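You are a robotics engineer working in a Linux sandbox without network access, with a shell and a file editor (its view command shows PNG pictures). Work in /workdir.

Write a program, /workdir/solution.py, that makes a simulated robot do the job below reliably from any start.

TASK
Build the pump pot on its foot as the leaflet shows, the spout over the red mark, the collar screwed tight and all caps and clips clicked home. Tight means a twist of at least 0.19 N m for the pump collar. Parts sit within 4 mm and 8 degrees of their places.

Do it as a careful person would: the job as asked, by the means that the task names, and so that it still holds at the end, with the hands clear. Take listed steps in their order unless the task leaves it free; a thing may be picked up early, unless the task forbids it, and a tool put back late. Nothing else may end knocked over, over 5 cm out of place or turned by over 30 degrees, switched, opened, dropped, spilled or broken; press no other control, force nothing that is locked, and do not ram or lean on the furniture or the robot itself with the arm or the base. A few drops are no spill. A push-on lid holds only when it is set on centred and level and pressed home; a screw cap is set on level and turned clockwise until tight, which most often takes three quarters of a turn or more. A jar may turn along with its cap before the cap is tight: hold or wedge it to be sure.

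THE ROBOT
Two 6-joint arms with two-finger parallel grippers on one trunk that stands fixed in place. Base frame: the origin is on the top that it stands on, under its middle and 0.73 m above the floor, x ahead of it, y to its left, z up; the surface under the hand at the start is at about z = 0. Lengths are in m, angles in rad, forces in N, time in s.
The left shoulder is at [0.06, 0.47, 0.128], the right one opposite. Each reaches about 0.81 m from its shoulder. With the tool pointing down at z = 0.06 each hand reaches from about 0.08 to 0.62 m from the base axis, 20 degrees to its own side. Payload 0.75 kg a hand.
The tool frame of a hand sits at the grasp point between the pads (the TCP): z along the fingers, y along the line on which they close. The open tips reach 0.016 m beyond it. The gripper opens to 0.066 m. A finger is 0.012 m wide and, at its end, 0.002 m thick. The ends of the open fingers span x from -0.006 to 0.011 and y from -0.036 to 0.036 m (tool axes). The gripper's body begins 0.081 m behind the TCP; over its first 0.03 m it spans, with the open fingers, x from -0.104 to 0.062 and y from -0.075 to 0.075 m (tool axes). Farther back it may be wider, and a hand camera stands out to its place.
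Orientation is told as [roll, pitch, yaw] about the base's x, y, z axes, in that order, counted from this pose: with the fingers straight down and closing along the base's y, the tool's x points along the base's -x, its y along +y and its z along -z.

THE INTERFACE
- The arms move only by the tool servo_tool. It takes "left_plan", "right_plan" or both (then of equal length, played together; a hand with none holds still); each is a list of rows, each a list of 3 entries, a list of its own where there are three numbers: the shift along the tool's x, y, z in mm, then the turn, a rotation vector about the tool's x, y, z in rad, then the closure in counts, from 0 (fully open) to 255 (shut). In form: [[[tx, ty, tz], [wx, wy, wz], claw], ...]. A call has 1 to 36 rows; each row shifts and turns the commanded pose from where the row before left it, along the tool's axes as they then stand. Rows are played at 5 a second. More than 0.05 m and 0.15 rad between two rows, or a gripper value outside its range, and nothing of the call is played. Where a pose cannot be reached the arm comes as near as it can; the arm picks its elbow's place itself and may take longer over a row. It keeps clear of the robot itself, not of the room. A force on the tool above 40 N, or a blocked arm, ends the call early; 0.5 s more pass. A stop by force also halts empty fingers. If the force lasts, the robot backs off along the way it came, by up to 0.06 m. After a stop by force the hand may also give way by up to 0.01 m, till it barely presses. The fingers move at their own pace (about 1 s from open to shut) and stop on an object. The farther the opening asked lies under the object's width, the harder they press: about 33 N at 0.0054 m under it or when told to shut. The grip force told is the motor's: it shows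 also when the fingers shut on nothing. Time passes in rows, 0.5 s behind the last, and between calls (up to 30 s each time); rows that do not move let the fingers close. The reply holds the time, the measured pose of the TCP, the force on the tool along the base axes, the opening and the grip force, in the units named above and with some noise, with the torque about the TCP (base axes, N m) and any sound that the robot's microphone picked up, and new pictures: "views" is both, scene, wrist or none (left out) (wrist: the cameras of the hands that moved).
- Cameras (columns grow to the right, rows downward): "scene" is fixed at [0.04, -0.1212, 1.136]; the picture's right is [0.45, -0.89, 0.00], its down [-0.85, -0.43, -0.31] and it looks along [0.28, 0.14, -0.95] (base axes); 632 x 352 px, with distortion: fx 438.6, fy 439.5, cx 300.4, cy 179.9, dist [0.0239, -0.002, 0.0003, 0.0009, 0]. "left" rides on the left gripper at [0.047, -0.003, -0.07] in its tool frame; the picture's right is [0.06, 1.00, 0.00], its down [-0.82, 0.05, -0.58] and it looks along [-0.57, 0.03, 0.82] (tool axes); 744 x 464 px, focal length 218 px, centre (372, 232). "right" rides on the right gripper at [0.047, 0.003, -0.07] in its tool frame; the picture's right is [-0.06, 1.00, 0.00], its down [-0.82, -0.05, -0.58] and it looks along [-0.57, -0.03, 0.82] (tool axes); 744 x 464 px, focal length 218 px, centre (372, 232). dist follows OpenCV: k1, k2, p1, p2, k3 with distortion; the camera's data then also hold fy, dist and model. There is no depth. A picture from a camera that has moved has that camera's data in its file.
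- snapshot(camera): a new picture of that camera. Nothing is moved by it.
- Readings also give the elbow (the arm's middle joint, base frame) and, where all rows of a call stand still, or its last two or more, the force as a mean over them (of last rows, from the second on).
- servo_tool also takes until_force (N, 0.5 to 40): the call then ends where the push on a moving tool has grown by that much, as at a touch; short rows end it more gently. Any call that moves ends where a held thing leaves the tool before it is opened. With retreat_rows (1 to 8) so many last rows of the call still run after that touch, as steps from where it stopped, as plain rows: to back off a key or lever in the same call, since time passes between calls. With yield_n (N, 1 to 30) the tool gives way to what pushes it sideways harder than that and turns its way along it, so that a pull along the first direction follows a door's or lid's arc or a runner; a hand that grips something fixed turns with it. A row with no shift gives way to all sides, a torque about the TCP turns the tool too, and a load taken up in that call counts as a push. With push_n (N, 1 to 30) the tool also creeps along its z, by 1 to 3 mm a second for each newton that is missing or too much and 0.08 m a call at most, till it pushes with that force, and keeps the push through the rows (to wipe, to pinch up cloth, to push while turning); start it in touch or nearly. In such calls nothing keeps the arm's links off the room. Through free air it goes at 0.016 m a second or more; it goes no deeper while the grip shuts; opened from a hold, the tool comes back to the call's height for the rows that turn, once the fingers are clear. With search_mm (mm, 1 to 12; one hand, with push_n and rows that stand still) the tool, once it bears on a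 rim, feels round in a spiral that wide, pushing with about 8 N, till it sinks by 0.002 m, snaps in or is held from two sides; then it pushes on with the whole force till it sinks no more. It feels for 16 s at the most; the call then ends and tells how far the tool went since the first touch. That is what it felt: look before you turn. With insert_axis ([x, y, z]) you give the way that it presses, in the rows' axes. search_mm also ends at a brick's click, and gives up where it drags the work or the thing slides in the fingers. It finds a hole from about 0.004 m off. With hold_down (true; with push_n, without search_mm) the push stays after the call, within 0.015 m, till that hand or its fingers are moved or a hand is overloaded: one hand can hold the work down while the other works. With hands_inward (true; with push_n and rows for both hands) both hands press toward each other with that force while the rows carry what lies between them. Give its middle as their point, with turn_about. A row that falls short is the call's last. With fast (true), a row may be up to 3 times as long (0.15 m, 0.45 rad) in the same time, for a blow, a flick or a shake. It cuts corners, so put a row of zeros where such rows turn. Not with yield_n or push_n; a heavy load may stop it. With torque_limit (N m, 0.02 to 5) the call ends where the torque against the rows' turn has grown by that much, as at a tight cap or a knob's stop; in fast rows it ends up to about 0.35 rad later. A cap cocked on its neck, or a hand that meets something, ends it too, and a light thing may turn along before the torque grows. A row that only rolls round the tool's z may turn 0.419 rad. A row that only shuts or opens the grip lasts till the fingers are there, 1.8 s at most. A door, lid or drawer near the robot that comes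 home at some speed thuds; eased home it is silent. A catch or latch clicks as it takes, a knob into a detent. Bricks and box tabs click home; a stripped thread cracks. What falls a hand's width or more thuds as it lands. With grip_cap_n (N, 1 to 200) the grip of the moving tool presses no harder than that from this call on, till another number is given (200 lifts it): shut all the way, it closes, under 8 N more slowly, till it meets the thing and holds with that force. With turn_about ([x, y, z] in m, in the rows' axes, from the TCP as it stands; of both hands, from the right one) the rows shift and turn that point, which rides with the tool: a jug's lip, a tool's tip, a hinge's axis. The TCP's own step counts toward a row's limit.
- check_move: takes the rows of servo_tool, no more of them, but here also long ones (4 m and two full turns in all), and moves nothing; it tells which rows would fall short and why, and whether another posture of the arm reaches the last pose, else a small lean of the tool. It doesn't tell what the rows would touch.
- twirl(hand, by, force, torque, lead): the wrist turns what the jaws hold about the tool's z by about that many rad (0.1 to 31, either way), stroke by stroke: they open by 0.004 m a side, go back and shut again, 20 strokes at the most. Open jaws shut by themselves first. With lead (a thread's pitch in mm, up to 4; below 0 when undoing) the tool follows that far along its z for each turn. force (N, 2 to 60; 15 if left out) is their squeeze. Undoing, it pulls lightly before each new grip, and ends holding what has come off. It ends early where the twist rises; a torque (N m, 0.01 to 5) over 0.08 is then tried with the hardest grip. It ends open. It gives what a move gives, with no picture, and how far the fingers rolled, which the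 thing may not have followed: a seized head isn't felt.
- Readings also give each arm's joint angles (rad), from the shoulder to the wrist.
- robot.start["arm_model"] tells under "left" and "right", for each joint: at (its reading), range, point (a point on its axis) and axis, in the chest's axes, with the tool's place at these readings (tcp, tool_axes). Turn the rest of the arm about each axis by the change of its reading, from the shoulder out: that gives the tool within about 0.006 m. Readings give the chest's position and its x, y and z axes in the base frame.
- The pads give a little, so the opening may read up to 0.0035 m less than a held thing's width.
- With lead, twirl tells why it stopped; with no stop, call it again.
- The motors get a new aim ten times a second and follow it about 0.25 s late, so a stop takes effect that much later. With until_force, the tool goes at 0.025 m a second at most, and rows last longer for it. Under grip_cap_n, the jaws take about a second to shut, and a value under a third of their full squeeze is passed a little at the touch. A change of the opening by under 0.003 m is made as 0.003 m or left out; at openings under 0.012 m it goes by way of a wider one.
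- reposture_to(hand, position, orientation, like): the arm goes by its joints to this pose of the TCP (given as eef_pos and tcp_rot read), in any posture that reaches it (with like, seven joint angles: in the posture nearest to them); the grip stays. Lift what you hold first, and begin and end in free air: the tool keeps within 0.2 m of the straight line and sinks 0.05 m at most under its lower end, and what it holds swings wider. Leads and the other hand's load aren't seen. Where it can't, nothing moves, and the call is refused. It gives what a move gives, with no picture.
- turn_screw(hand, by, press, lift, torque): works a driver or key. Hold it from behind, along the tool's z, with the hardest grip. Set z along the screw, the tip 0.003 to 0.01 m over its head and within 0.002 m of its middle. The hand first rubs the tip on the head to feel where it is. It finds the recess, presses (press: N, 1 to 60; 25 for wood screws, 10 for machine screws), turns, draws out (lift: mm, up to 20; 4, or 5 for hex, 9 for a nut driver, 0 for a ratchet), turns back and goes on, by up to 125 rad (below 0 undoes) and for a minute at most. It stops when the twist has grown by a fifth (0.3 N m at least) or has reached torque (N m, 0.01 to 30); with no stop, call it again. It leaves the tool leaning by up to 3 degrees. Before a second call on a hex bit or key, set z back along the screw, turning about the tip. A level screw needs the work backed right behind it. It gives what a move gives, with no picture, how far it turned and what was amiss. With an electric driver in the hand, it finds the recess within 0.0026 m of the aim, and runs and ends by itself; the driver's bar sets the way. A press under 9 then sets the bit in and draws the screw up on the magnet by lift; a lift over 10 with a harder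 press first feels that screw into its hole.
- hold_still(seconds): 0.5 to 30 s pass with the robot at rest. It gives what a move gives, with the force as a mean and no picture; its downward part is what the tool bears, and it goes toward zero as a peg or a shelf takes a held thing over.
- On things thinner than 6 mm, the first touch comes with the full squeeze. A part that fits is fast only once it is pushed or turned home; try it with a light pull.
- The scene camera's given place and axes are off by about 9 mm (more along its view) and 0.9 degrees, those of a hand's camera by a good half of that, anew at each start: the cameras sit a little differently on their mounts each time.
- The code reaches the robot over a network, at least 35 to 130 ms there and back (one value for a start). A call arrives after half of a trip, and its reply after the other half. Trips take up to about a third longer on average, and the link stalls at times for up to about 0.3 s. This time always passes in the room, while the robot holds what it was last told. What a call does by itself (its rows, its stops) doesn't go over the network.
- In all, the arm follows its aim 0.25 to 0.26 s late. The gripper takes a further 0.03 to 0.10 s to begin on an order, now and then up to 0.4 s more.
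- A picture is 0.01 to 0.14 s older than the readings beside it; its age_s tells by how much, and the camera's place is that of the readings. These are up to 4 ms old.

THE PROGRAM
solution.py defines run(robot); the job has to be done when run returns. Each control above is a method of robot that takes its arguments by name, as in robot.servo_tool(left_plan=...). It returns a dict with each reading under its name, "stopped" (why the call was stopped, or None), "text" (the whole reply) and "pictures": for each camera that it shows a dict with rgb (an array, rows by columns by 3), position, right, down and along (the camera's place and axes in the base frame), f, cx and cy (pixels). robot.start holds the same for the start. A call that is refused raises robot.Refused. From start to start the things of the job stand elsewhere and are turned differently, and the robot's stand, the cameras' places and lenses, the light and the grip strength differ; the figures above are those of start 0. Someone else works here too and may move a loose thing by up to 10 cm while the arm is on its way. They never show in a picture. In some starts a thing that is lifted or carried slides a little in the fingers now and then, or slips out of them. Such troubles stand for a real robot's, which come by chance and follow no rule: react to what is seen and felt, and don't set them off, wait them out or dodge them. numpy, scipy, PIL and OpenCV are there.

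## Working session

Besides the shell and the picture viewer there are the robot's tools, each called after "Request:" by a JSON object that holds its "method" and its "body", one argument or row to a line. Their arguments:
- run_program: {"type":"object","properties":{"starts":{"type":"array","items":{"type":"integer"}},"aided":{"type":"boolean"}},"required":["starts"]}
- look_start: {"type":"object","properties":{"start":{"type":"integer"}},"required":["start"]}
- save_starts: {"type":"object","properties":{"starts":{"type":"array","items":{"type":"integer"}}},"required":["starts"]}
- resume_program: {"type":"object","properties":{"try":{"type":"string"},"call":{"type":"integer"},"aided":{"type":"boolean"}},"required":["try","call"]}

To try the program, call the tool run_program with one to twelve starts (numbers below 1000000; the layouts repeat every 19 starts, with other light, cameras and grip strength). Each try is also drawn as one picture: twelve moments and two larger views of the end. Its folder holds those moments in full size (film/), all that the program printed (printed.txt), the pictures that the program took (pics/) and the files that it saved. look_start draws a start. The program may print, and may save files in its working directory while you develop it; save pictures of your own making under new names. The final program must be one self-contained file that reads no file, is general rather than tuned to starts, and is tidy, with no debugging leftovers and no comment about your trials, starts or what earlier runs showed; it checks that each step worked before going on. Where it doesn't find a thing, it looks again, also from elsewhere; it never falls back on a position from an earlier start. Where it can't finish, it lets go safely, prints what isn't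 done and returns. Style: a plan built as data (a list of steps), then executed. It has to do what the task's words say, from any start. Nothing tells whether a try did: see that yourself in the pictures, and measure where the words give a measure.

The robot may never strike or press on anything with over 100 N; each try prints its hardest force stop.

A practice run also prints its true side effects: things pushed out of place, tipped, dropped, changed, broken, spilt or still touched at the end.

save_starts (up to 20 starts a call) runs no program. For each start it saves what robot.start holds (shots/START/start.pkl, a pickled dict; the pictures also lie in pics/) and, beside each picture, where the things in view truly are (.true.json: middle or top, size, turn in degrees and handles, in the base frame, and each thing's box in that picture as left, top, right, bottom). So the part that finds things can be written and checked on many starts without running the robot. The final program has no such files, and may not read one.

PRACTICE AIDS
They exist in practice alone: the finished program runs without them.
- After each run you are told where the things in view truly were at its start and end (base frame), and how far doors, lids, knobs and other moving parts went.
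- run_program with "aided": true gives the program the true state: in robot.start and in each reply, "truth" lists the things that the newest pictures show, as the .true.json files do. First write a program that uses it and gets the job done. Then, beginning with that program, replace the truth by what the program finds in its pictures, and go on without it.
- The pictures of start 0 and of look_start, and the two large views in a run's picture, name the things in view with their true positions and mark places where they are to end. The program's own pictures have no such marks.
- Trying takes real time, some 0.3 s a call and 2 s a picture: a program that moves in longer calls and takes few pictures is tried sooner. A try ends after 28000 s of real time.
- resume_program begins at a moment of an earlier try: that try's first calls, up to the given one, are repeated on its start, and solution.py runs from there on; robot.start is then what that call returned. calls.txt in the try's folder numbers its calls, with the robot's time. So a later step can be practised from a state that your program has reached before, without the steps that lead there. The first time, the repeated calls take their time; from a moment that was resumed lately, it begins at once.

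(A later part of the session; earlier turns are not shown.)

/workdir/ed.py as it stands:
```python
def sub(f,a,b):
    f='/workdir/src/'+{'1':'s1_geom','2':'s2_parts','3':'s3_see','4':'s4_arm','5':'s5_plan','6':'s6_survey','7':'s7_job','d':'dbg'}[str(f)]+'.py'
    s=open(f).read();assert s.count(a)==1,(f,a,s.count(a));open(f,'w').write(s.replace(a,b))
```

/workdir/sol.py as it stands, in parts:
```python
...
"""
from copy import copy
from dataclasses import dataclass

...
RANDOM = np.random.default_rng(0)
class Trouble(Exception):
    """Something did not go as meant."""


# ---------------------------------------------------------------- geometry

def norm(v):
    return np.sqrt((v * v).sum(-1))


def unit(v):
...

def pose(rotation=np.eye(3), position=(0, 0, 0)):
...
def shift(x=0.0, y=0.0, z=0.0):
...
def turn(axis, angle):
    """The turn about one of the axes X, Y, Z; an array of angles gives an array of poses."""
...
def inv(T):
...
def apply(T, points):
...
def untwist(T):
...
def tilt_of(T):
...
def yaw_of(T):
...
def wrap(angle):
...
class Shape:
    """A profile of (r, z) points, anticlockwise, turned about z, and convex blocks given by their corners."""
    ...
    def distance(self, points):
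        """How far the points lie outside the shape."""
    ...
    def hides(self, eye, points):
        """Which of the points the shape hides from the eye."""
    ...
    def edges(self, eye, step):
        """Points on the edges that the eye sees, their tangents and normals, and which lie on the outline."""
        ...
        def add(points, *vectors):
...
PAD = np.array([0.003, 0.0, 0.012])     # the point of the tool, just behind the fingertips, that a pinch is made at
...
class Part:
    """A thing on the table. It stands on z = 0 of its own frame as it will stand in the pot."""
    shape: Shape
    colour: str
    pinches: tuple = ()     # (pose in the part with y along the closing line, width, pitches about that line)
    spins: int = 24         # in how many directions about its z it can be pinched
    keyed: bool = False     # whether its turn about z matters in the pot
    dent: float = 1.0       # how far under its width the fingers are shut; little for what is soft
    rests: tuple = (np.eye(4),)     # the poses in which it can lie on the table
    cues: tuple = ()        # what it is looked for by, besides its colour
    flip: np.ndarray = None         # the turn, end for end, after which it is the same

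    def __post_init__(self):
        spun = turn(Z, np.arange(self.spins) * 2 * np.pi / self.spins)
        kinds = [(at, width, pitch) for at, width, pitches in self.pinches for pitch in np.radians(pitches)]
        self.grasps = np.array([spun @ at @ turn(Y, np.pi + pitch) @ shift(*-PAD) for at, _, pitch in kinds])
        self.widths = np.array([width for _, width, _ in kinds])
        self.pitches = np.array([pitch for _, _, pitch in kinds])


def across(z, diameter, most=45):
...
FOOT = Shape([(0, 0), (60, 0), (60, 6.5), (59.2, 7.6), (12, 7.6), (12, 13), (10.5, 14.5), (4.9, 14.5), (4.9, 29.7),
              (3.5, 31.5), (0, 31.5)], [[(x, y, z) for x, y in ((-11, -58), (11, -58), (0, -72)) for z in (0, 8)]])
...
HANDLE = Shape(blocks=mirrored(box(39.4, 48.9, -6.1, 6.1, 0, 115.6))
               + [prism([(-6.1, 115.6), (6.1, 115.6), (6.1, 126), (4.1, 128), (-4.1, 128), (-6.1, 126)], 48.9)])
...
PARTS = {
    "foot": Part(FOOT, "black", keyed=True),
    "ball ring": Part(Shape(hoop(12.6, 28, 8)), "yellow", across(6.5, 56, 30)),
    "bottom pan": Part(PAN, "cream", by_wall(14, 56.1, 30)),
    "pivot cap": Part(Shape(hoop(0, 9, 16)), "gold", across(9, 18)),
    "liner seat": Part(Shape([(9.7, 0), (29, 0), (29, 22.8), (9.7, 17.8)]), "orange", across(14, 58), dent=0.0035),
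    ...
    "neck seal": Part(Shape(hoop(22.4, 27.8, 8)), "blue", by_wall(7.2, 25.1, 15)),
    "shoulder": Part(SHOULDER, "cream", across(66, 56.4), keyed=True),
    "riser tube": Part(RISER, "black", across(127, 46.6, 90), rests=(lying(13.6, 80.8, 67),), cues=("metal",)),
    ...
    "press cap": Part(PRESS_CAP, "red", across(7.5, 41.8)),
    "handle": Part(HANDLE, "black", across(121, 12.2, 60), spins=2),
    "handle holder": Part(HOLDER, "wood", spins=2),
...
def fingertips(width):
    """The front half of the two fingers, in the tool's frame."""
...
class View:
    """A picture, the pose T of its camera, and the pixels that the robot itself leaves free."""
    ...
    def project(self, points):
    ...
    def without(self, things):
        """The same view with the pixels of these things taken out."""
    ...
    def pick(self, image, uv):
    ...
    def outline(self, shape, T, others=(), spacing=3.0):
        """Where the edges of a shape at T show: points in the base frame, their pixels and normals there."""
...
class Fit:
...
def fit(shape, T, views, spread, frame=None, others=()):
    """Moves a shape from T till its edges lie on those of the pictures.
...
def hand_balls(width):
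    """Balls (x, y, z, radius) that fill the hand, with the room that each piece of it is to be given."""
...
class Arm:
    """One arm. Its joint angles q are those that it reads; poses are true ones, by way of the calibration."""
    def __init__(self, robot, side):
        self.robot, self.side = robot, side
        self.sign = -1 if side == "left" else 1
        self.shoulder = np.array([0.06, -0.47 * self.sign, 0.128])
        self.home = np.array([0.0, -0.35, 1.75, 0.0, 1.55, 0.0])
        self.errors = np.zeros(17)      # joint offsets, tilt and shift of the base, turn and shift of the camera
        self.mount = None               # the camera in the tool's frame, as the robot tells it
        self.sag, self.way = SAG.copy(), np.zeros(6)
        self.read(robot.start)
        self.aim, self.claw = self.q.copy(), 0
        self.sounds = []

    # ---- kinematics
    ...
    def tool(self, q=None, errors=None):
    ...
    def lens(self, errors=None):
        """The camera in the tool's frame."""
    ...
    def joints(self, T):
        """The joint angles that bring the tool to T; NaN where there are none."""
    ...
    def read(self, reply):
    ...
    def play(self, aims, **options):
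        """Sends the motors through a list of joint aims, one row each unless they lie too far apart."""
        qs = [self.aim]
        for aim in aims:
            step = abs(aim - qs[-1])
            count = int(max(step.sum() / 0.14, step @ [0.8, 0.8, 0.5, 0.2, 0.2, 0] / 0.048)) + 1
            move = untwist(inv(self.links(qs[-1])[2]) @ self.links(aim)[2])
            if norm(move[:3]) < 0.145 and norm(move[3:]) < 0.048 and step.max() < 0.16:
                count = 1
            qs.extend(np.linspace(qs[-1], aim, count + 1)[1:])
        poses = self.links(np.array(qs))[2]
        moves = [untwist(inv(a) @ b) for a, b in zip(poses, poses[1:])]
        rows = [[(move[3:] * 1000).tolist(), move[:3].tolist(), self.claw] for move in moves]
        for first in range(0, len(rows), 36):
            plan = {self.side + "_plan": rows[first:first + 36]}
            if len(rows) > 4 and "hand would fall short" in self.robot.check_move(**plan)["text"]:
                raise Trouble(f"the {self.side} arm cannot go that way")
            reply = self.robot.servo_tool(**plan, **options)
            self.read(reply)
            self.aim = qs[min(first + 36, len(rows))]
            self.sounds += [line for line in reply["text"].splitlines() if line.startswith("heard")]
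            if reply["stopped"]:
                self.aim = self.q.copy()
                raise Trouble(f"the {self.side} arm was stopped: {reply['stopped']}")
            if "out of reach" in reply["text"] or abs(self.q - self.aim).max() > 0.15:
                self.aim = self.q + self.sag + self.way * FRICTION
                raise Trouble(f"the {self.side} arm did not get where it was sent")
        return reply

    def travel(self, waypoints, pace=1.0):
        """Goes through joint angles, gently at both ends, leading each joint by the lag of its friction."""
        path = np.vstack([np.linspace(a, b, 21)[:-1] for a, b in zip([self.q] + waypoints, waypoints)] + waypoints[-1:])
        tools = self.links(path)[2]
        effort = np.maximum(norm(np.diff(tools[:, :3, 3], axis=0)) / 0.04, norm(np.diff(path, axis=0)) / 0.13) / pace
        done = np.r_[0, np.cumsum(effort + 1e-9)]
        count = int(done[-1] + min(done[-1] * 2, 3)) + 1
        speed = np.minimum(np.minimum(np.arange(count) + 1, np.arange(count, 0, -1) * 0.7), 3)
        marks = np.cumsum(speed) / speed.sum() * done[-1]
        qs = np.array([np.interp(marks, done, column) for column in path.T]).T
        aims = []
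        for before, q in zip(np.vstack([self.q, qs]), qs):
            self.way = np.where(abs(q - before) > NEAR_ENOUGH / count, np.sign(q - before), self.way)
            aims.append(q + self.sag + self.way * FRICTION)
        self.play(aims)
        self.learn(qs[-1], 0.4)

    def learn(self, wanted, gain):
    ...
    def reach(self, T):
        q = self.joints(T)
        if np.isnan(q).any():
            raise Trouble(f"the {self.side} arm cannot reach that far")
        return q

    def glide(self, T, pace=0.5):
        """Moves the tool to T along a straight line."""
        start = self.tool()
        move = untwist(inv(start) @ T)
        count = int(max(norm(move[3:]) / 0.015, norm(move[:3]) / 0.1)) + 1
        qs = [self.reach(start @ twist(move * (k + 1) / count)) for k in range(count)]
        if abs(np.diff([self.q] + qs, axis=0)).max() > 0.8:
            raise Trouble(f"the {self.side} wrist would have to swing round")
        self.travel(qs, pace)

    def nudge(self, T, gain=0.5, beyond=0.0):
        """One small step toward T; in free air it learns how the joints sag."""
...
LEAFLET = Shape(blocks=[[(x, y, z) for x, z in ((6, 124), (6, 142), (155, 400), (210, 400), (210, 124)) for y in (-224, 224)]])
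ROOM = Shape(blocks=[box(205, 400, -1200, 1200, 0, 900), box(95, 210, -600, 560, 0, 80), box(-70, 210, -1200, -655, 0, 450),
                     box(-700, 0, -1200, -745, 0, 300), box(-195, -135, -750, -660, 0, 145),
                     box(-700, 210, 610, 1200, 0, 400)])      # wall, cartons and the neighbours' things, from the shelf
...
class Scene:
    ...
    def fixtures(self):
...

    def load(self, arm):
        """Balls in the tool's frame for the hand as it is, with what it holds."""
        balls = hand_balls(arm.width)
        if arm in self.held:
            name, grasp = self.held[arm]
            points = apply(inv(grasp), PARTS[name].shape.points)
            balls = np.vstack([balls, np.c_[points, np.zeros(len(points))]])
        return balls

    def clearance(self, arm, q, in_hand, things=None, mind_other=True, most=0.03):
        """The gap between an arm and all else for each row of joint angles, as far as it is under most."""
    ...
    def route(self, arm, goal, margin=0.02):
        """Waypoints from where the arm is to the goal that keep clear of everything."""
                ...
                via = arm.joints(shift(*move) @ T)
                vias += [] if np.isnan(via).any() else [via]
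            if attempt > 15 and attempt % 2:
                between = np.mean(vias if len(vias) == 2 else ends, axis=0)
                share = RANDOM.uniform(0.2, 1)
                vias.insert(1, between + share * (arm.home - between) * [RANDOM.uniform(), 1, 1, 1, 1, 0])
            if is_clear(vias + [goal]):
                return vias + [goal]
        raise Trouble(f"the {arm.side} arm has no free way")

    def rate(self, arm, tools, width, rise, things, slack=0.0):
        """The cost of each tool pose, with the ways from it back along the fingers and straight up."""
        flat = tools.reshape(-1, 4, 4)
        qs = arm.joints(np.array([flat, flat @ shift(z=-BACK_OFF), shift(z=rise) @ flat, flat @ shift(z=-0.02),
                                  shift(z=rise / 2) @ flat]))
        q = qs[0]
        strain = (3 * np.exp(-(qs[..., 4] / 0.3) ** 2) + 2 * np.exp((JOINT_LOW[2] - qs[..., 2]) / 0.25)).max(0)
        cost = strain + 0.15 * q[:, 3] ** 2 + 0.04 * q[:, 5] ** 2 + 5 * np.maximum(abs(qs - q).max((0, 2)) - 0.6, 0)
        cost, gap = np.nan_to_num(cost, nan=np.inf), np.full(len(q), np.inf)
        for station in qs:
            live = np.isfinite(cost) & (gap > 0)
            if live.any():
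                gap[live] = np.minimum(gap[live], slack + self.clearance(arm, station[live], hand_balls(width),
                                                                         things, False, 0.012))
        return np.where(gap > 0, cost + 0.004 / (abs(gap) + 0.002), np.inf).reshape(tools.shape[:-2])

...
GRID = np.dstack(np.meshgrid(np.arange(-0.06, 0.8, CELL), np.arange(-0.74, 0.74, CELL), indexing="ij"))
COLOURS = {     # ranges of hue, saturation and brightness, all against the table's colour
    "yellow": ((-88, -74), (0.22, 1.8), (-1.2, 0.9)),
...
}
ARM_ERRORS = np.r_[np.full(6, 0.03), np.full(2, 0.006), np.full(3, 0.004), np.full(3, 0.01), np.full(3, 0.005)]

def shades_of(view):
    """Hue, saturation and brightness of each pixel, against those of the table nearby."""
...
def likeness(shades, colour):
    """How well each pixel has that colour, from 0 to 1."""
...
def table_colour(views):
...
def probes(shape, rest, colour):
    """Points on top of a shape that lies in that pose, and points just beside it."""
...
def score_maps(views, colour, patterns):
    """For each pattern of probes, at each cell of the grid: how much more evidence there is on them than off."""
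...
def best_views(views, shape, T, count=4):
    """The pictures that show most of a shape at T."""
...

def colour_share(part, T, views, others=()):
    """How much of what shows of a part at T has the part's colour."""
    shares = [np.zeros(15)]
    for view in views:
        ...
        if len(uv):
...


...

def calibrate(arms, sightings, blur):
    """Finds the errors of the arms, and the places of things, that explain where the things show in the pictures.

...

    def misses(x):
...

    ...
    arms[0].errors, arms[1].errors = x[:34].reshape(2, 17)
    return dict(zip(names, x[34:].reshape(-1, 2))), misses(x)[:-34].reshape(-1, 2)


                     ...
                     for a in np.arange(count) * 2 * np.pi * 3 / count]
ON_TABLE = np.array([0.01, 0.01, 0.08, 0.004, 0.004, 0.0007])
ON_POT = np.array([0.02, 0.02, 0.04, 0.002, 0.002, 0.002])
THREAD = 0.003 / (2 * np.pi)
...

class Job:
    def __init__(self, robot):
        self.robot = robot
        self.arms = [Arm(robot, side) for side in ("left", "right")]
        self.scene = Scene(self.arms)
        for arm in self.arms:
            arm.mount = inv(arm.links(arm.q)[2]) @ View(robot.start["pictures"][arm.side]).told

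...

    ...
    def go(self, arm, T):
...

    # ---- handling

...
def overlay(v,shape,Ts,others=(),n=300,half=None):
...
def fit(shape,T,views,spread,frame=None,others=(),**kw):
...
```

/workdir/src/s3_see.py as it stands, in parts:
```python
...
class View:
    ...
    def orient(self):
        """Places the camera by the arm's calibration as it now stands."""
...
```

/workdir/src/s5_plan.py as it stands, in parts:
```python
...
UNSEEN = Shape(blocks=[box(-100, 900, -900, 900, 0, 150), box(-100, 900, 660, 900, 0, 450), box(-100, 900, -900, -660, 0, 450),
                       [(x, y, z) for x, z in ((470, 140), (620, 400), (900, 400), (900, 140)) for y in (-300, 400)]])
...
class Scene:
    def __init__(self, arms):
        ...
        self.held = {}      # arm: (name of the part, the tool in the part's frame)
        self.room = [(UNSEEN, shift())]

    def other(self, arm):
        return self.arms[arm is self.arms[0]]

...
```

```bash
cd /workdir && cat > e.py <<'EOF'
from ed import sub
# parts
sub(2,'''    flip: np.ndarray = None         # the turn, end for end, after which it is the same
''','''    flip: np.ndarray = None         # the turn, end for end, after which it is the same
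    key: str = ""           # the colour of its blocks, if only they show how it is turned
''')
sub(2,'''"foot": Part(FOOT, "black", keyed=True),''','''"foot": Part(FOOT, "black", keyed=True, key="red"),''')
sub(2,'''across(66, 56.4), keyed=True),''','''across(66, 56.4), keyed=True, key="cream"),''')
sub(2,'''Part(HANDLE, "black", across(121, 12.2, 60), spins=2),''','''Part(HANDLE, "black", [(shift(z=0.121), 0.0122, (-15, -25, -35, -45, -60))], spins=2),''')
# scene
sub(5,'''        self.room = [(UNSEEN, shift())]
''','''        self.room = [(UNSEEN, shift())]
        self.pot = ["foot"]     # the parts that have been put together
        self.doubts = set()     # the things that may not be where they are thought to be
''')
sub(5,'''    def load(self, arm):''','''    def move_pot(self, motion):
        for name in self.pot:
            self.at[name] = motion @ self.at[name]

    def load(self, arm):''')
sub(5,'''    def rate(self, arm, tools,''','''    def go(self, arm, q):
        arm.travel(self.route(arm, q), 0.7 if arm in self.held else 1.0)

    def park(self, arm):
        if abs(arm.q - arm.home)[:3].max() > 0.1:
            self.go(arm, arm.home)

    def rate(self, arm, tools,''')
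sub(4,'''        self.play(aims)
        self.learn(qs[-1], 0.4)
''','''        self.play(aims)
''')
sub(4,'''        self.travel(qs, pace)
''','''        self.travel(qs, pace)
        self.learn(qs[-1], 0.3)
''')
sub(4,'''        self.sounds = []
''','''        self.sounds, self.emptied = [], False       # what it has heard, and whether a thing has left its fingers
''')
sub(4,'''                self.aim = self.q.copy()
                raise''','''                self.aim = self.q.copy()
                self.emptied |= "left the tool" in reply["text"]
                raise''')
s=open('src/s6_survey.py').read()
a=s.index('def colour_share');b=s.index('def calibrate')
s=s[:a]+'''def match(shape, colour, T, views, spread, frame=None, others=()):
    """Fits a shape, and tells also how much of what shows of it has the colour."""
    found, shares = fit(shape, T, views, spread, frame, others), [np.zeros(15)]
    for view in views:
        _, uv, normals, _ = view.outline(shape, found.T, others)
        if len(uv):
            inside = uv[:, None] + normals[:, None] * np.array([[-2.5], [-1], [0.5]])
            shares.append(likeness(view.pick(shades_of(view), inside), colour).max(1))
    found.colour = np.concatenate(shares).mean()
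    return found


def search(part, rests, views, region):
    """The best fit of a part that lies in one of these poses on a cell of the region."""
    spins = [turn(Z, np.arange(24 if tilt_of(rest) > 0.1 or part.spins < 3 else 1) * np.pi / 12) for rest in rests]
    poses, scores = [spun @ rest for rest, turns in zip(rests, spins) for spun in turns], 0
    for colour in (part.colour,) + part.cues:
        patterns = [probes(part.shape, rest, colour) for rest in rests]
        scores += region * score_maps(views, colour, [(apply(spun, on), apply(spun, off))
                                                      for (on, off), turns in zip(patterns, spins) for spun in turns])
    best, worth, top, play = Fit(shift()), 0, scores.max(), 0.003 + 0.08 * part.shape.radius
    for attempt in range(30):
        if not scores.max() > 0.45 * top > 0 or attempt > 5 and best.quality > 0.45:
            break
        k, i, j = np.unravel_index(scores.argmax(), scores.shape)
        T = shift(*GRID[i, j]) @ poses[k]
        found = match(part.shape, part.colour, T, best_views(views, part.shape, T), [0.01, 0.01, 0.13, play, play, 0.001])
        if found.quality * scores.max() ** 0.5 > worth:
            best, worth = found, found.quality * scores.max() ** 0.5
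        alike = [norm(untwist(inv(poses[k]) @ other)[:3]) < 0.3 for other in poses]
        scores[np.array(alike)[:, None, None] & (norm(GRID - GRID[i, j]) < 2.5 * play)] = 0
    return best


def right_way_round(part, T, views, others=()):
    """The pose of a part that looks much the same when it is turned, or lies at a slant on something else."""
    views, middle = best_views(views, part.shape, T, 6), shift(*part.shape.middle)
    if part.key:
        key, body = Shape(blocks=[block * 1000 for block in part.shape.blocks]), Shape(part.shape.profile * 1000)
        fits = [match(key, part.key, T @ spun, views, [1e-4, 1e-4, 0.1, 3e-4, 3e-4, 3e-4], T, [(body, T), *others])
                for spun in turn(Z, np.arange(24) * np.pi / 12)]
    elif part.keyed:
        halves = [np.eye(4)] + [middle @ turn(axis, np.pi) @ inv(middle) for axis in (X, Y, Z)]
        fits = [match(part.shape, part.colour, T @ half, views, ON_TABLE, others=others) for half in halves]
    else:
        fits = [match(part.shape, part.colour, T, views, ASLANT, others=others)]
    return max(fits, key=lambda found: found.quality).T


def finger_sightings(arm, views):
    """Places an arm's camera by the fingers that it sees; gives where points of them show."""
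    in_tool = [copy(view) for view in views]
    for view in in_tool:
        view.T, view.own, view.free = arm.lens(), [], np.ones_like(view.free)
    view = in_tool[0]
    T = fit(fingertips(view.width), np.eye(4), in_tool, [0.015] * 3 + [0.005] * 3, arm.lens()).T
    arm.errors[11:] = untwist(inv(arm.mount) @ inv(T) @ arm.lens())
    points = np.array([(x, side * (view.width / 2 + y), z)
                       for side in (-1, 1) for x, y, z in ((0.003, 0, 0.016), (0, 0.012, -0.03))])
    return [(view, None, point, view.project(apply(T, point))) for point in points]


def rough_sightings(name, views):
    """Where a thing of a rare colour shows in each picture, while the pictures do not yet agree."""
    part = PARTS[name]
    pattern = [probes(part.shape, shift(), part.colour)]
    maps = np.array([score_maps([view], part.colour, pattern)[0] for view in views]) * TABLE
    votes = sum(cv2.dilate(cv2.blur(scores, (3, 3)), np.ones((15, 15), np.uint8)) for scores in maps)
    spot = GRID.reshape(-1, 2)[cv2.blur(votes, (15, 15)).argmax()]
    maps = (maps * (norm(GRID - spot) < 0.05)).reshape(len(views), -1)
    return [(view, name, np.r_[spot, part.shape.middle[2]],
             view.project(np.r_[GRID.reshape(-1, 2)[scores.argmax()], part.shape.middle[2]]))
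            for view, scores in zip(views, maps) if scores.max() > 0.6 * maps.max()]


'''+s[b:]
s=s.replace('''COLOURS = {''','''TABLE = (GRID[..., 0] > 0) & (GRID[..., 0] < 0.64) & (abs(GRID[..., 1]) < 0.7)
COLOURS = {''')
s=s.replace('''ARM_ERRORS = ''','''ON_TABLE = np.array([0.01, 0.01, 0.08, 0.004, 0.004, 0.0007])       # how far a thing may be off: turns and shifts
ASLANT = np.array([0.06, 0.06, 0.06, 0.003, 0.003, 0.004])
ARM_ERRORS = ''')
s=s.replace('''    return dict(zip(names, x[34:].reshape(-1, 2))), misses(x)[:-34].reshape(-1, 2)
''','''    moves = dict(zip(names, x[34:].reshape(-1, 2)))
    return {name: point[:2] + moves[name] for _, name, point, _ in sightings if name}


SURVEY = np.array([[0.4, 0.2, 1.2, 0.5, 1.6, 1.5], [0.1, 0.0, 1.5, 0.6, 1.6, 1.4], [0.0, -0.7, 2.1, 0.4, 1.4, 2.2],
                   [1.1, 0.1, 1.5, -0.6, 1.5, 1.6], [1.2, 0.4, 1.0, 0.4, 1.8, 1.2], [1.5, 0.6, 0.8, -0.7, 1.7, -1.1],
                   [0.7, -0.1, 1.5, -0.4, 1.9, -1.7], [0.5, -0.6, 2.2, -0.6, 1.6, -1.6],
                   [0.1, -0.2, 1.7, -0.3, 1.6, -1.5]])      # postures from which an arm sees its side of the table
LANDMARKS = ("neck seal", "liner seat", "trim band", "press cap", "ball ring")
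ROUND = LANDMARKS + ("pivot cap", "foot", "push plate", "bottom pan", "shoulder", "bellows", "collar")
THINGS = ROUND + ("handle holder", "glass liner", "steel jacket", "riser stand", "riser tube", "spout", "spring")
SURE = 0.33     # the least quality of a fit that counts as having found a thing


class Eyes:
    """Takes the pictures, and keeps the scene up to date by them."""

    def __init__(self, scene):
        self.scene = scene

    def look(self, arm):
        picture = arm.play([arm.aim], views="wrist")["pictures"][arm.side]
        other = self.scene.other(arm)
        balls = [np.column_stack(one.balls(one.q, hand_balls(one.width))) for one in (arm, other)]
        return View(picture, arm, np.vstack([balls[0][:4], balls[1]]))

    def look_round(self, arms):
        views = []
        for arm in arms:
            self.scene.park(self.scene.other(arm))
            for q in SURVEY:
                if self.scene.clearance(arm, q[None], self.scene.load(arm)) > 0.01:
                    self.scene.go(arm, q)
                    views.append(self.look(arm))
            self.scene.park(arm)
            views.append(self.look(arm))
        return views

    def look_at(self, shape, T, taken=(), but=()):
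        """A close picture of a shape at T, from another side than those taken already."""
        scene, target, choices = self.scene, apply(T, shape.middle), []
        things = [(other, inv(at) @ T) for other, at in scene.things(but) + scene.room[1:]
                  if norm(apply(at, other.middle) - target) < other.radius + 0.12]
        angles = RANDOM.uniform(0, (2 * np.pi, 1.1, 2 * np.pi), (400, 3)).T
        tools = shift(*target) @ turn(Z, angles[0]) @ turn(Y, np.pi - angles[1]) @ turn(Z, angles[2])
        tools = np.array([tool @ shift(0.03, 0, -shape.radius - RANDOM.uniform(0.06, 0.2)) for tool in tools])
        for arm in [arm for arm in scene.arms if arm not in scene.held]:
            qs = arm.joints(tools)
            qs = qs[(qs[:, 4] > 0.4) & (qs[:, 2] > 0.6)]
            for q in qs[scene.clearance(arm, qs, scene.load(arm)) > 0.029][:40] if len(qs) else []:
                eye = (arm.tool(q) @ arm.lens())[:3, 3]
                local = apply(inv(T), eye)
                points = shape.edges(local, shape.radius / 4)[0]
                hidden = np.any([other.hides(apply(into, local), apply(into, points + unit(local - points) * 0.002))
                                 for other, into in things] + [np.zeros(len(points))], 0)
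                fresh = min([norm(unit(eye - target) - unit(view.T[:3, 3] - target)) for view in taken] + [0.9])
                choices.append(((1 - hidden.mean()) * (0.2 + fresh) / norm(eye - target) - 0.15 * norm(q - arm.q), arm, q))
        for _, arm, q in sorted(choices, key=lambda choice: -choice[0])[:3]:
            with suppress(NoWay):
                scene.go(arm, q)
                return self.look(arm)
        raise Trouble("no camera gets a view of that place")

    def locate(self, name, views, spread):
        """Measures a thing where it is thought to be."""
        scene, part = self.scene, PARTS[name]
        held = [(PARTS[other].shape, arm.tool() @ inv(grasp)) for arm, (other, grasp) in scene.held.items()]
        return match(part.shape, part.colour, scene.at[name], views, spread, others=scene.things([name]) + held)

    def measure_hold(self, view, spread):
        name, grasp = self.scene.held[view.arm]
        found = match(PARTS[name].shape, PARTS[name].colour, view.tool @ inv(grasp), [view], spread,
                      view.tool @ shift(*PAD), self.scene.things())
        if found.match > 0.25:
            self.scene.held[view.arm] = name, inv(found.T) @ view.tool
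        return found

    def find(self, name, views, region, rests=None, but=()):
        """Searches a region for a thing, in the pictures less what else is known; gives the best fit."""
        scene, part = self.scene, PARTS[name]
        known = [thing for thing in scene.fixtures() if thing[0] not in (ROOM, UNSEEN)] + scene.things([name, *but])
        cells = np.c_[GRID[region], np.full(region.sum(), 0.01)]
        region = region.copy()
        region[region] = np.min([shape.distance(apply(inv(T), cells))
                                 for shape, T in scene.fixtures() if shape is not UNSEEN], 0) > 0.01
        found = search(part, rests or part.rests, [view.without(known + view.own) for view in views], region)
        if found.quality > SURE and (part.keyed or tilt_of(found.T) > 0.1):
            found.T = right_way_round(part, found.T, views, scene.things([name, *but]))
        return found

    def calibrate_by(self, sightings, blurs, views):
        for blur in blurs:
            places = calibrate(self.scene.arms, sightings, blur)
        for view in views:
            view.orient()
        for name, place in places.items():
            self.scene.at[name] = pose(turn(Z, yaw_of(self.scene.at.get(name, shift())))[:3, :3], np.r_[place, 0])

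    def sightings(self, names, views, play):
        """Where each of these upright things shows in each picture."""
        found = []
        for name in names:
            shape, T = PARTS[name].shape, self.scene.at[name]
            for view in best_views(views, shape, T, 12):
                seen = self.locate(name, [view], [1e-3] * 3 + [play] * 3)
                if seen.match > 0.4 and seen.colour > 0.4 and norm(view.T[:3, 3] - T[:3, 3]) < 0.55:
                    found.append((view, name, apply(T, np.r_[0, 0, shape.middle[2]]),
                                  view.project(apply(seen.T, np.r_[0, 0, shape.middle[2]]))))
        return found

    def survey(self, views):
        """Calibrates the arms by the pictures and finds the things in them."""
        scene, fingers = self.scene, []
        for arm in scene.arms:
            own = [view for view in views if view.arm is arm]
            fingers += finger_sightings(arm, own[:6])
            for view in own:
                view.orient()
            arm.table = table_colour(own)
        bare = [view.without(view.own) for view in views]
        self.calibrate_by(fingers + sum((rough_sightings(name, bare) for name in LANDMARKS), []), (0.01, 0.003), views)
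        for play in (0.006, 0.002):
            self.calibrate_by(fingers + self.sightings(LANDMARKS, views, play), (play / 2, play / 4), views)
        shelf = self.find("shelf", views, TABLE & (GRID[..., 0] > 0.45) & (abs(GRID[..., 1]) < 0.3))
        if shelf.quality < 0.15:
            raise Trouble("the shelf with the leaflet is not to be seen")
        scene.at["shelf"], scene.room = shelf.T, [(ROOM, shelf.T), (LEAFLET, shelf.T)]
        for name in THINGS:
            found = self.find(name, views, TABLE)
            if found.quality > SURE:
                self.note(name, found.T)
            else:
                scene.doubts.add(name)
            if name == ROUND[-1]:
                sightings = self.sightings([one for one in ROUND if one not in scene.doubts], views, 0.002)
                self.calibrate_by(fingers + sightings, (0.001, 0.0005), views)

    def note(self, name, T):
        self.scene.at[name] = T
        self.scene.doubts.discard(name)
        if name == "handle holder":
            self.scene.at["handle"] = T @ shift(z=0.007)
''')
open('src/s6_survey.py','w').write(s)
sub(1,'''from copy import copy
''','''from contextlib import suppress
from copy import copy
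''')
sub(1,'''    """Something did not go as meant."""
''','''    """Something did not go as meant."""


class NoWay(Trouble):
    """An arm cannot get where it is wanted; it has not moved."""
''')
sub(5,'''raise Trouble(f"the {arm.side} arm has no free way")''','''raise NoWay(f"the {arm.side} arm has no free way")''')
sub(4,'''raise Trouble(f"the {self.side} arm cannot go that way")''','''raise NoWay(f"the {self.side} arm cannot go that way")''')
sub(4,'''raise Trouble(f"the {self.side} arm cannot reach that far")''','''raise NoWay(f"the {self.side} arm cannot reach that far")''')
sub(4,'''raise Trouble(f"the {self.side} wrist would have''','''raise NoWay(f"the {self.side} wrist would have''')
s=open('src/s7_job.py').read()
a=s.index('class Job:');b=s.index('    # ---- handling')
s=s[:a]+'''class Job:
    def __init__(self, robot):
        self.scene = Scene([Arm(robot, side) for side in ("left", "right")])
        self.eyes = Eyes(self.scene)

'''+s[b:]
s=s.replace('ON_TABLE = np.array([0.01, 0.01, 0.08, 0.004, 0.004, 0.0007])\n','')
open('src/s7_job.py','w').write(s)
EOF
python e.py
cat > sv.py <<'EOF'
from sol import *
import glob
class R0:
    def __init__(s,n): s.start=pickle.load(open('shots/%d/start.pkl'%n,'rb'))
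def load(n,skip=2):
    S=pickle.load(open(glob.glob('runs/02[78]_start%d/survey.pkl'%n)[0],'rb'));job=Job(R0(n));V=[]
    for d in S['V'][skip:]:
        arm=job.scene.arms[d['side']=='right'];o=job.scene.other(arm);arm.q=d['q'];arm.width=d['width'];o.q=o.home if arm.side=='right' or True else o.q
        balls=[np.column_stack(one.balls(one.q, hand_balls(one.width))) for one in (arm, o)]
        V.append(View(dict(rgb=d['rgb'],f=d['f'],cx=d['centre'][0]+.5,cy=d['centre'][1]+.5),arm,np.vstack([balls[0][:4],balls[1]])))
    for a in job.scene.arms: a.q=a.home.copy();a.aim=a.q.copy()
    return job,V,S['truth']
def sheet(ims,c,f='v/a.png'):
    ims=list(ims)
    while len(ims)%c: ims.append(np.zeros_like(ims[0]))
    cv2.imwrite(f,np.vstack([np.hstack(ims[i:i+c]) for i in range(0,len(ims),c)]))
def loadscene(n,views=False):
    job,V,tr=load(n);at,er,tb=pickle.load(open('v/scene%d.pkl'%n,'rb'));sc=job.scene;sc.at=at;sc.room=[(ROOM,at['shelf']),(LEAFLET,at['shelf'])]
    for a,e,t in zip(sc.arms,er,tb): a.errors=e;a.table=t
    if views:
        for v in V: v.orient()
    return job,V,tr
EOF
cat > t.py <<'EOF'
from sv import *
import sol
_find=Eyes.find;Q={}
def find(s,name,*a,**k):
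    r=_find(s,name,*a,**k);Q[name]=r;return r
Eyes.find=find
_cal=sol.calibrate
def cal(arms,S,blur):
    r=_cal(arms,S,blur);res=[]
    for v,name,p,px in S:
        if name:
            T=v.arm.tool(v.q)@v.arm.lens();l=apply(inv(T),np.r_[r[name],p[2]]);res.append(norm(l[:2]/l[2]-(px-v.centre)/v.f)*l[2])
    print('  cal',blur,len(res),np.percentile(res,[50,90,100])*1e3);return r
sol.calibrate=cal
for n in map(int,sys.argv[1:]):
    job,V,tr=load(n);sc=job.scene;print('==',n);t0=time.time();job.eyes.survey(V);ims=[]
    N=[k for k in ROUND if k in tr and k in sc.at and k!='foot'];A=np.array([sc.at[k][:2,3] for k in N]);B=np.array([tr[k]['centre'][:2] for k in N])
    za,zb=(A-A.mean(0))@[1,1j],(B-B.mean(0))@[1,1j];rot=(za.conj()@zb)/(za.conj()@za);print('  frame',(A.mean(0)-B.mean(0))*1e3,'rot %.2f scale %.4f'%(np.degrees(np.angle(rot)),abs(rot)),'%.0fs'%(time.time()-t0),sc.doubts);rot/=abs(rot)
    for name,f in Q.items():
        sh=PARTS[name].shape;T=sc.at.get(name,f.T);mid=apply(T,sh.middle)
        e=abs((mid[:2]-A.mean(0))@[1,1j]*rot-(np.array(tr[name]['centre'][:2])-B.mean(0))@[1,1j])*1e3 if name in tr else -1
        dy=np.degrees(wrap(yaw_of(T)+np.angle(rot)-np.radians(tr[name]['yaw']))) if name in tr and PARTS[name].key else 0
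        print('%2d %-14s'%(n,name),'%s e%5.1f'%('BAD' if e>3 or abs(dy)>3 or f.quality<(.25 if name=='shelf' else .42) else '   ',e),'m%.2f c%.2f n%d'%(f.match,f.colour,f.count),mid*1e3,'tilt %.0f dy %.1f'%(np.degrees(tilt_of(T)),dy))
        ims.append(overlay((best_views(V,sh,T)+V)[0],sh,[T],n=148))
    sheet(ims,10,'v/d%d.png'%n);pickle.dump((sc.at,[a.errors for a in sc.arms],[a.table for a in sc.arms]),open('v/scene%d.pkl'%n,'wb'))
EOF
cat src/s[0-9]*.py src/dbg.py > sol.py; export OMP_NUM_THREADS=1; (timeout 500 python t.py 0 > o1.txt 2>&1 &); timeout 500 python t.py 1 > o2.txt 2>&1; sleep 3; cat o1.txt o2.txt
```

```text
== 0
  cal 0.01 36 [4.  7.1 9.1]
  cal 0.003 36 [ 2.3  5.3 19.8]
  cal 0.003 33 [ 0.5  1.  21.9]
  cal 0.0015 33 [ 0.4  0.7 22.3]
  cal 0.001 33 [0.3 0.5 0.8]
  cal 0.0005 33 [0.2 0.4 0.8]
  cal 0.001 91 [0.3 0.7 2.2]
  cal 0.0005 91 [0.3 0.7 2.4]
  frame [-1.7 -1.1] rot -0.38 scale 0.9994 38s set()
 0 shelf          BAD e -1.0 m0.47 c0.50 n1194 [530.9  61.3  69.2] tilt 0 dy 0.0
 0 neck seal          e  0.4 m0.77 c0.97 n619 [148.1 -75.9   4. ] tilt 0 dy 0.0
 0 liner seat         e  0.7 m0.85 c0.92 n343 [112.4  42.9  11.4] tilt 0 dy 0.0
 0 trim band          e  0.3 m0.81 c0.95 n970 [214.1 515.1   8. ] tilt 0 dy 0.0
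 0 press cap          e -1.0 m0.69 c0.95 n312 [ 405.5 -410.7    6.8] tilt 0 dy 0.0
 0 ball ring          e  0.1 m0.85 c0.91 n454 [121.5 322.2   4. ] tilt 0 dy 0.0
 0 pivot cap          e  0.6 m0.77 c0.92 n179 [285.9 160.9   8. ] tilt 0 dy 0.0
 0 foot               e  0.5 m0.73 c0.90 n1089 [262.   22.4  15.8] tilt 0 dy 0.3
 0 push plate         e  0.3 m0.74 c0.88 n432 [ 152.5 -174.5   13.8] tilt 0 dy 0.0
 0 bottom pan         e  0.1 m0.78 c0.94 n1479 [250.4 352.   14. ] tilt 0 dy 0.0
 0 shoulder           e  0.3 m0.60 c0.93 n1509 [ 254.9 -195.1   41.1] tilt 0 dy -0.0
 0 bellows            e  0.3 m0.74 c0.90 n540 [276.6 -85.8  13.8] tilt 0 dy 0.0
 0 collar             e  0.5 m0.80 c0.97 n543 [ 262.9 -329.2   10.7] tilt 0 dy 0.0
 0 handle holder      e -1.0 m0.59 c0.78 n779 [397.8  95.7  16.3] tilt 0 dy 0.0
 0 glass liner        e  1.4 m0.62 c0.98 n946 [385.  287.7  65.2] tilt 0 dy 0.0
 0 steel jacket       e  1.7 m0.70 c0.98 n707 [397.  468.1  51.8] tilt 90 dy 0.0
 0 riser stand        e -1.0 m0.71 c0.98 n841 [397.2 -74.5  34.6] tilt 0 dy 0.0
 0 riser tube         e  1.7 m0.67 c0.74 n626 [ 459.5 -212.5   14.4] tilt 82 dy 0.0
 0 spout              e  0.7 m0.88 c0.92 n167 [265.9 230.9   5.6] tilt 89 dy 0.0
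 0 spring             e  1.3 m0.69 c0.96 n344 [ 314.5 -395.    13.3] tilt 0 dy 0.0
== 1
  cal 0.01 37 [ 2.4  4.  10. ]
  cal 0.003 37 [ 1.5  3.6 13.4]
  cal 0.003 37 [0.4 0.8 0.9]
  cal 0.0015 37 [0.4 0.6 0.8]
  cal 0.001 37 [0.3 0.5 0.9]
  cal 0.0005 37 [0.3 0.6 1.1]
  cal 0.001 95 [0.3 0.6 2.5]
  cal 0.0005 95 [0.3 0.6 2.8]
  frame [ 3.1 -1.3] rot -0.29 scale 0.9999 39s set()
 1 shelf              e -1.0 m0.51 c0.56 n1132 [573.   62.9  68.1] tilt 1 dy 0.0
 1 neck seal          e  0.4 m0.80 c0.97 n579 [169.6 -98.3   4. ] tilt 0 dy 0.0
 1 liner seat         e  0.2 m0.85 c0.92 n361 [182.6 167.6  11.4] tilt 0 dy 0.0
 1 trim band          e  0.5 m0.82 c0.97 n1075 [220.3 514.2   8. ] tilt 0 dy 0.0
 1 press cap          e -1.0 m0.80 c0.95 n286 [ 519.  -413.6    6.8] tilt 0 dy 0.0
 1 ball ring          e  0.2 m0.89 c0.88 n480 [162.1  40.5   4. ] tilt 0 dy 0.0
 1 pivot cap          e  0.6 m0.84 c0.90 n189 [288.1 367.4   8. ] tilt 0 dy 0.0
 1 foot               e  0.8 m0.71 c0.90 n1142 [315.3  66.8  15.8] tilt 0 dy -0.2
 1 push plate         e  0.4 m0.73 c0.97 n461 [ 324.3 -233.2   13.8] tilt 0 dy 0.0
 1 bottom pan         e  0.7 m0.78 c0.93 n1317 [148.4 311.2  14. ] tilt 0 dy 0.0
 1 shoulder           e  0.2 m0.63 c0.92 n1510 [ 234.5 -376.4   41.1] tilt 0 dy -0.2
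 1 bellows            e  0.3 m0.81 c0.92 n520 [ 417.6 -241.7   13.8] tilt 0 dy 0.0
 1 collar             e  0.2 m0.83 c0.97 n576 [ 256.9 -112.5   10.7] tilt 0 dy 0.0
 1 handle holder      e -1.0 m0.71 c0.82 n773 [475.4 100.   15.8] tilt 0 dy 0.0
 1 glass liner        e  1.3 m0.63 c0.98 n890 [366.1 230.2  64.8] tilt 0 dy 0.0
 1 steel jacket       e  1.2 m0.68 c0.98 n739 [411.5 377.   50.9] tilt 90 dy 0.0
 1 riser stand        e -1.0 m0.68 c0.98 n781 [518.7 -87.8  34. ] tilt 0 dy 0.0
 1 riser tube         e  0.7 m0.73 c0.87 n448 [484.1 -88.6  14.5] tilt 83 dy 0.0
 1 spout              e  0.4 m0.87 c0.91 n186 [ 74.1 -74.1   7.6] tilt 90 dy 0.0
 1 spring             e  0.3 m0.76 c0.95 n306 [371.6 -56.3  12.8] tilt 0 dy 0.0
```

```bash
cd /workdir && export OMP_NUM_THREADS=1; cp sol.py /tmp/sol_bak.py; (timeout 900 python t.py 2 4 6 8 10 12 14 16 18 > o1.txt 2>&1 &); timeout 560 python t.py 3 5 7 9 11 13 15 17 > o2.txt 2>&1; sleep 45; grep -h "BAD\|frame\|Error\|cal 0.0005 [0-9][0-9][0-9]\|cal 0.0005 [6-9]" o1.txt o2.txt; grep -A20 "^steel jacket\|^wide glass" v/all.txt | cut -c1-100 | sed -n '1,4p;22,26p'
```

```text
  cal 0.0005 98 [0.3 0.6 1.2]
  frame [ 1.3 -2. ] rot -0.03 scale 0.9998 39s set()
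  cal 0.0005 96 [0.3 0.7 2.5]
  frame [-2.  -1.5] rot 0.21 scale 0.9998 40s set()
  cal 0.0005 104 [0.3 0.6 1. ]
  frame [-0.4 -4.1] rot 0.37 scale 0.9995 40s set()
 6 glass liner    BAD e  1.6 m0.42 c0.98 n952 [458.3 258.2  65.6] tilt 0 dy 0.0
  cal 0.0005 96 [0.3 0.7 1.4]
  frame [7.1 2.1] rot -0.26 scale 0.9986 38s set()
  cal 0.0005 97 [0.3 0.7 2. ]
  frame [-0.4 -2.5] rot 0.57 scale 0.9983 39s set()
  cal 0.0005 105 [0.3 0.7 1.3]
  frame [-0.   3.1] rot -0.13 scale 0.9997 41s set()
12 bellows        BAD e  0.5 m0.63 c0.66 n393 [  80.4 -277.8   13.8] tilt 0 dy 0.0
  cal 0.0005 96 [0.3 0.5 1.8]
  frame [-0.9 -3. ] rot 0.26 scale 0.9997 42s set()
  cal 0.0005 92 [0.3 0.6 0.9]
  frame [2.5 2.7] rot -0.86 scale 1.0000 42s set()
16 shelf          BAD e -1.0 m0.51 c0.38 n1034 [584.5  14.3  70. ] tilt 1 dy 0.0
  cal 0.0005 100 [0.3 0.7 1.9]
  frame [-5.1 -3.6] rot 0.78 scale 1.0001 41s set()
  cal 0.0005 99 [0.3 0.6 1.1]
  frame [-3.8 -0.9] rot -0.23 scale 0.9992 41s set()
  cal 0.0005 94 [0.3 0.6 0.8]
  frame [-0.1  0.4] rot -0.04 scale 0.9988 39s set()
  cal 0.0005 91 [0.3 0.9 1.6]
  frame [-1.1 -0.2] rot -0.10 scale 0.9989 40s set()
  cal 0.0005 89 [0.3 0.9 4.7]
  frame [6.2 0.8] rot 0.13 scale 0.9983 41s set()
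 9 pivot cap      BAD e  0.1 m0.63 c0.65 n168 [121.6 287.1   8. ] tilt 0 dy 0.0
 9 bellows        BAD e  1.0 m0.56 c0.71 n377 [  80.5 -315.4   13.8] tilt 0 dy 0.0
  cal 0.0005 101 [0.4 0.9 3.7]
  frame [ 0.8 -2.2] rot 0.22 scale 0.9993 41s set()
  cal 0.0005 99 [0.3 0.5 1.6]
  frame [-2.5  3.2] rot -0.28 scale 0.9989 42s set()
  cal 0.0005 102 [0.4 0.9 1.6]
  frame [-0.1 -3.9] rot 0.06 scale 0.9972 41s set()
  cal 0.0005 88 [0.3 0.5 1.2]
  frame [-2.2 -0. ] rot -0.05 scale 0.9999 42s set()
wide glass liner 19
    0 [0.387, 0.287, 0.067] [0.088, 0.088, 0.134] -78.0 0 [0.0, 0.134] 
    1 [0.363, 0.23, 0.067] [0.088, 0.088, 0.134] 179.0 0 [0.0, 0.134] 
    2 [0.381, 0.257, 0.067] [0.088, 0.088, 0.134] -98.0 0 [0.0, 0.134] 
--
steel jacket 19
    0 [0.4, 0.467, 0.054] [0.108, 0.108, 0.13] -97.0 90 [0.0, 0.108] 
    1 [0.409, 0.377, 0.054] [0.108, 0.108, 0.13] 125.0 90 [0.0, 0.108] 
    2 [0.457, 0.411, 0.054] [0.108, 0.108, 0.13] 66.0 90 [0.0, 0.108] 
```

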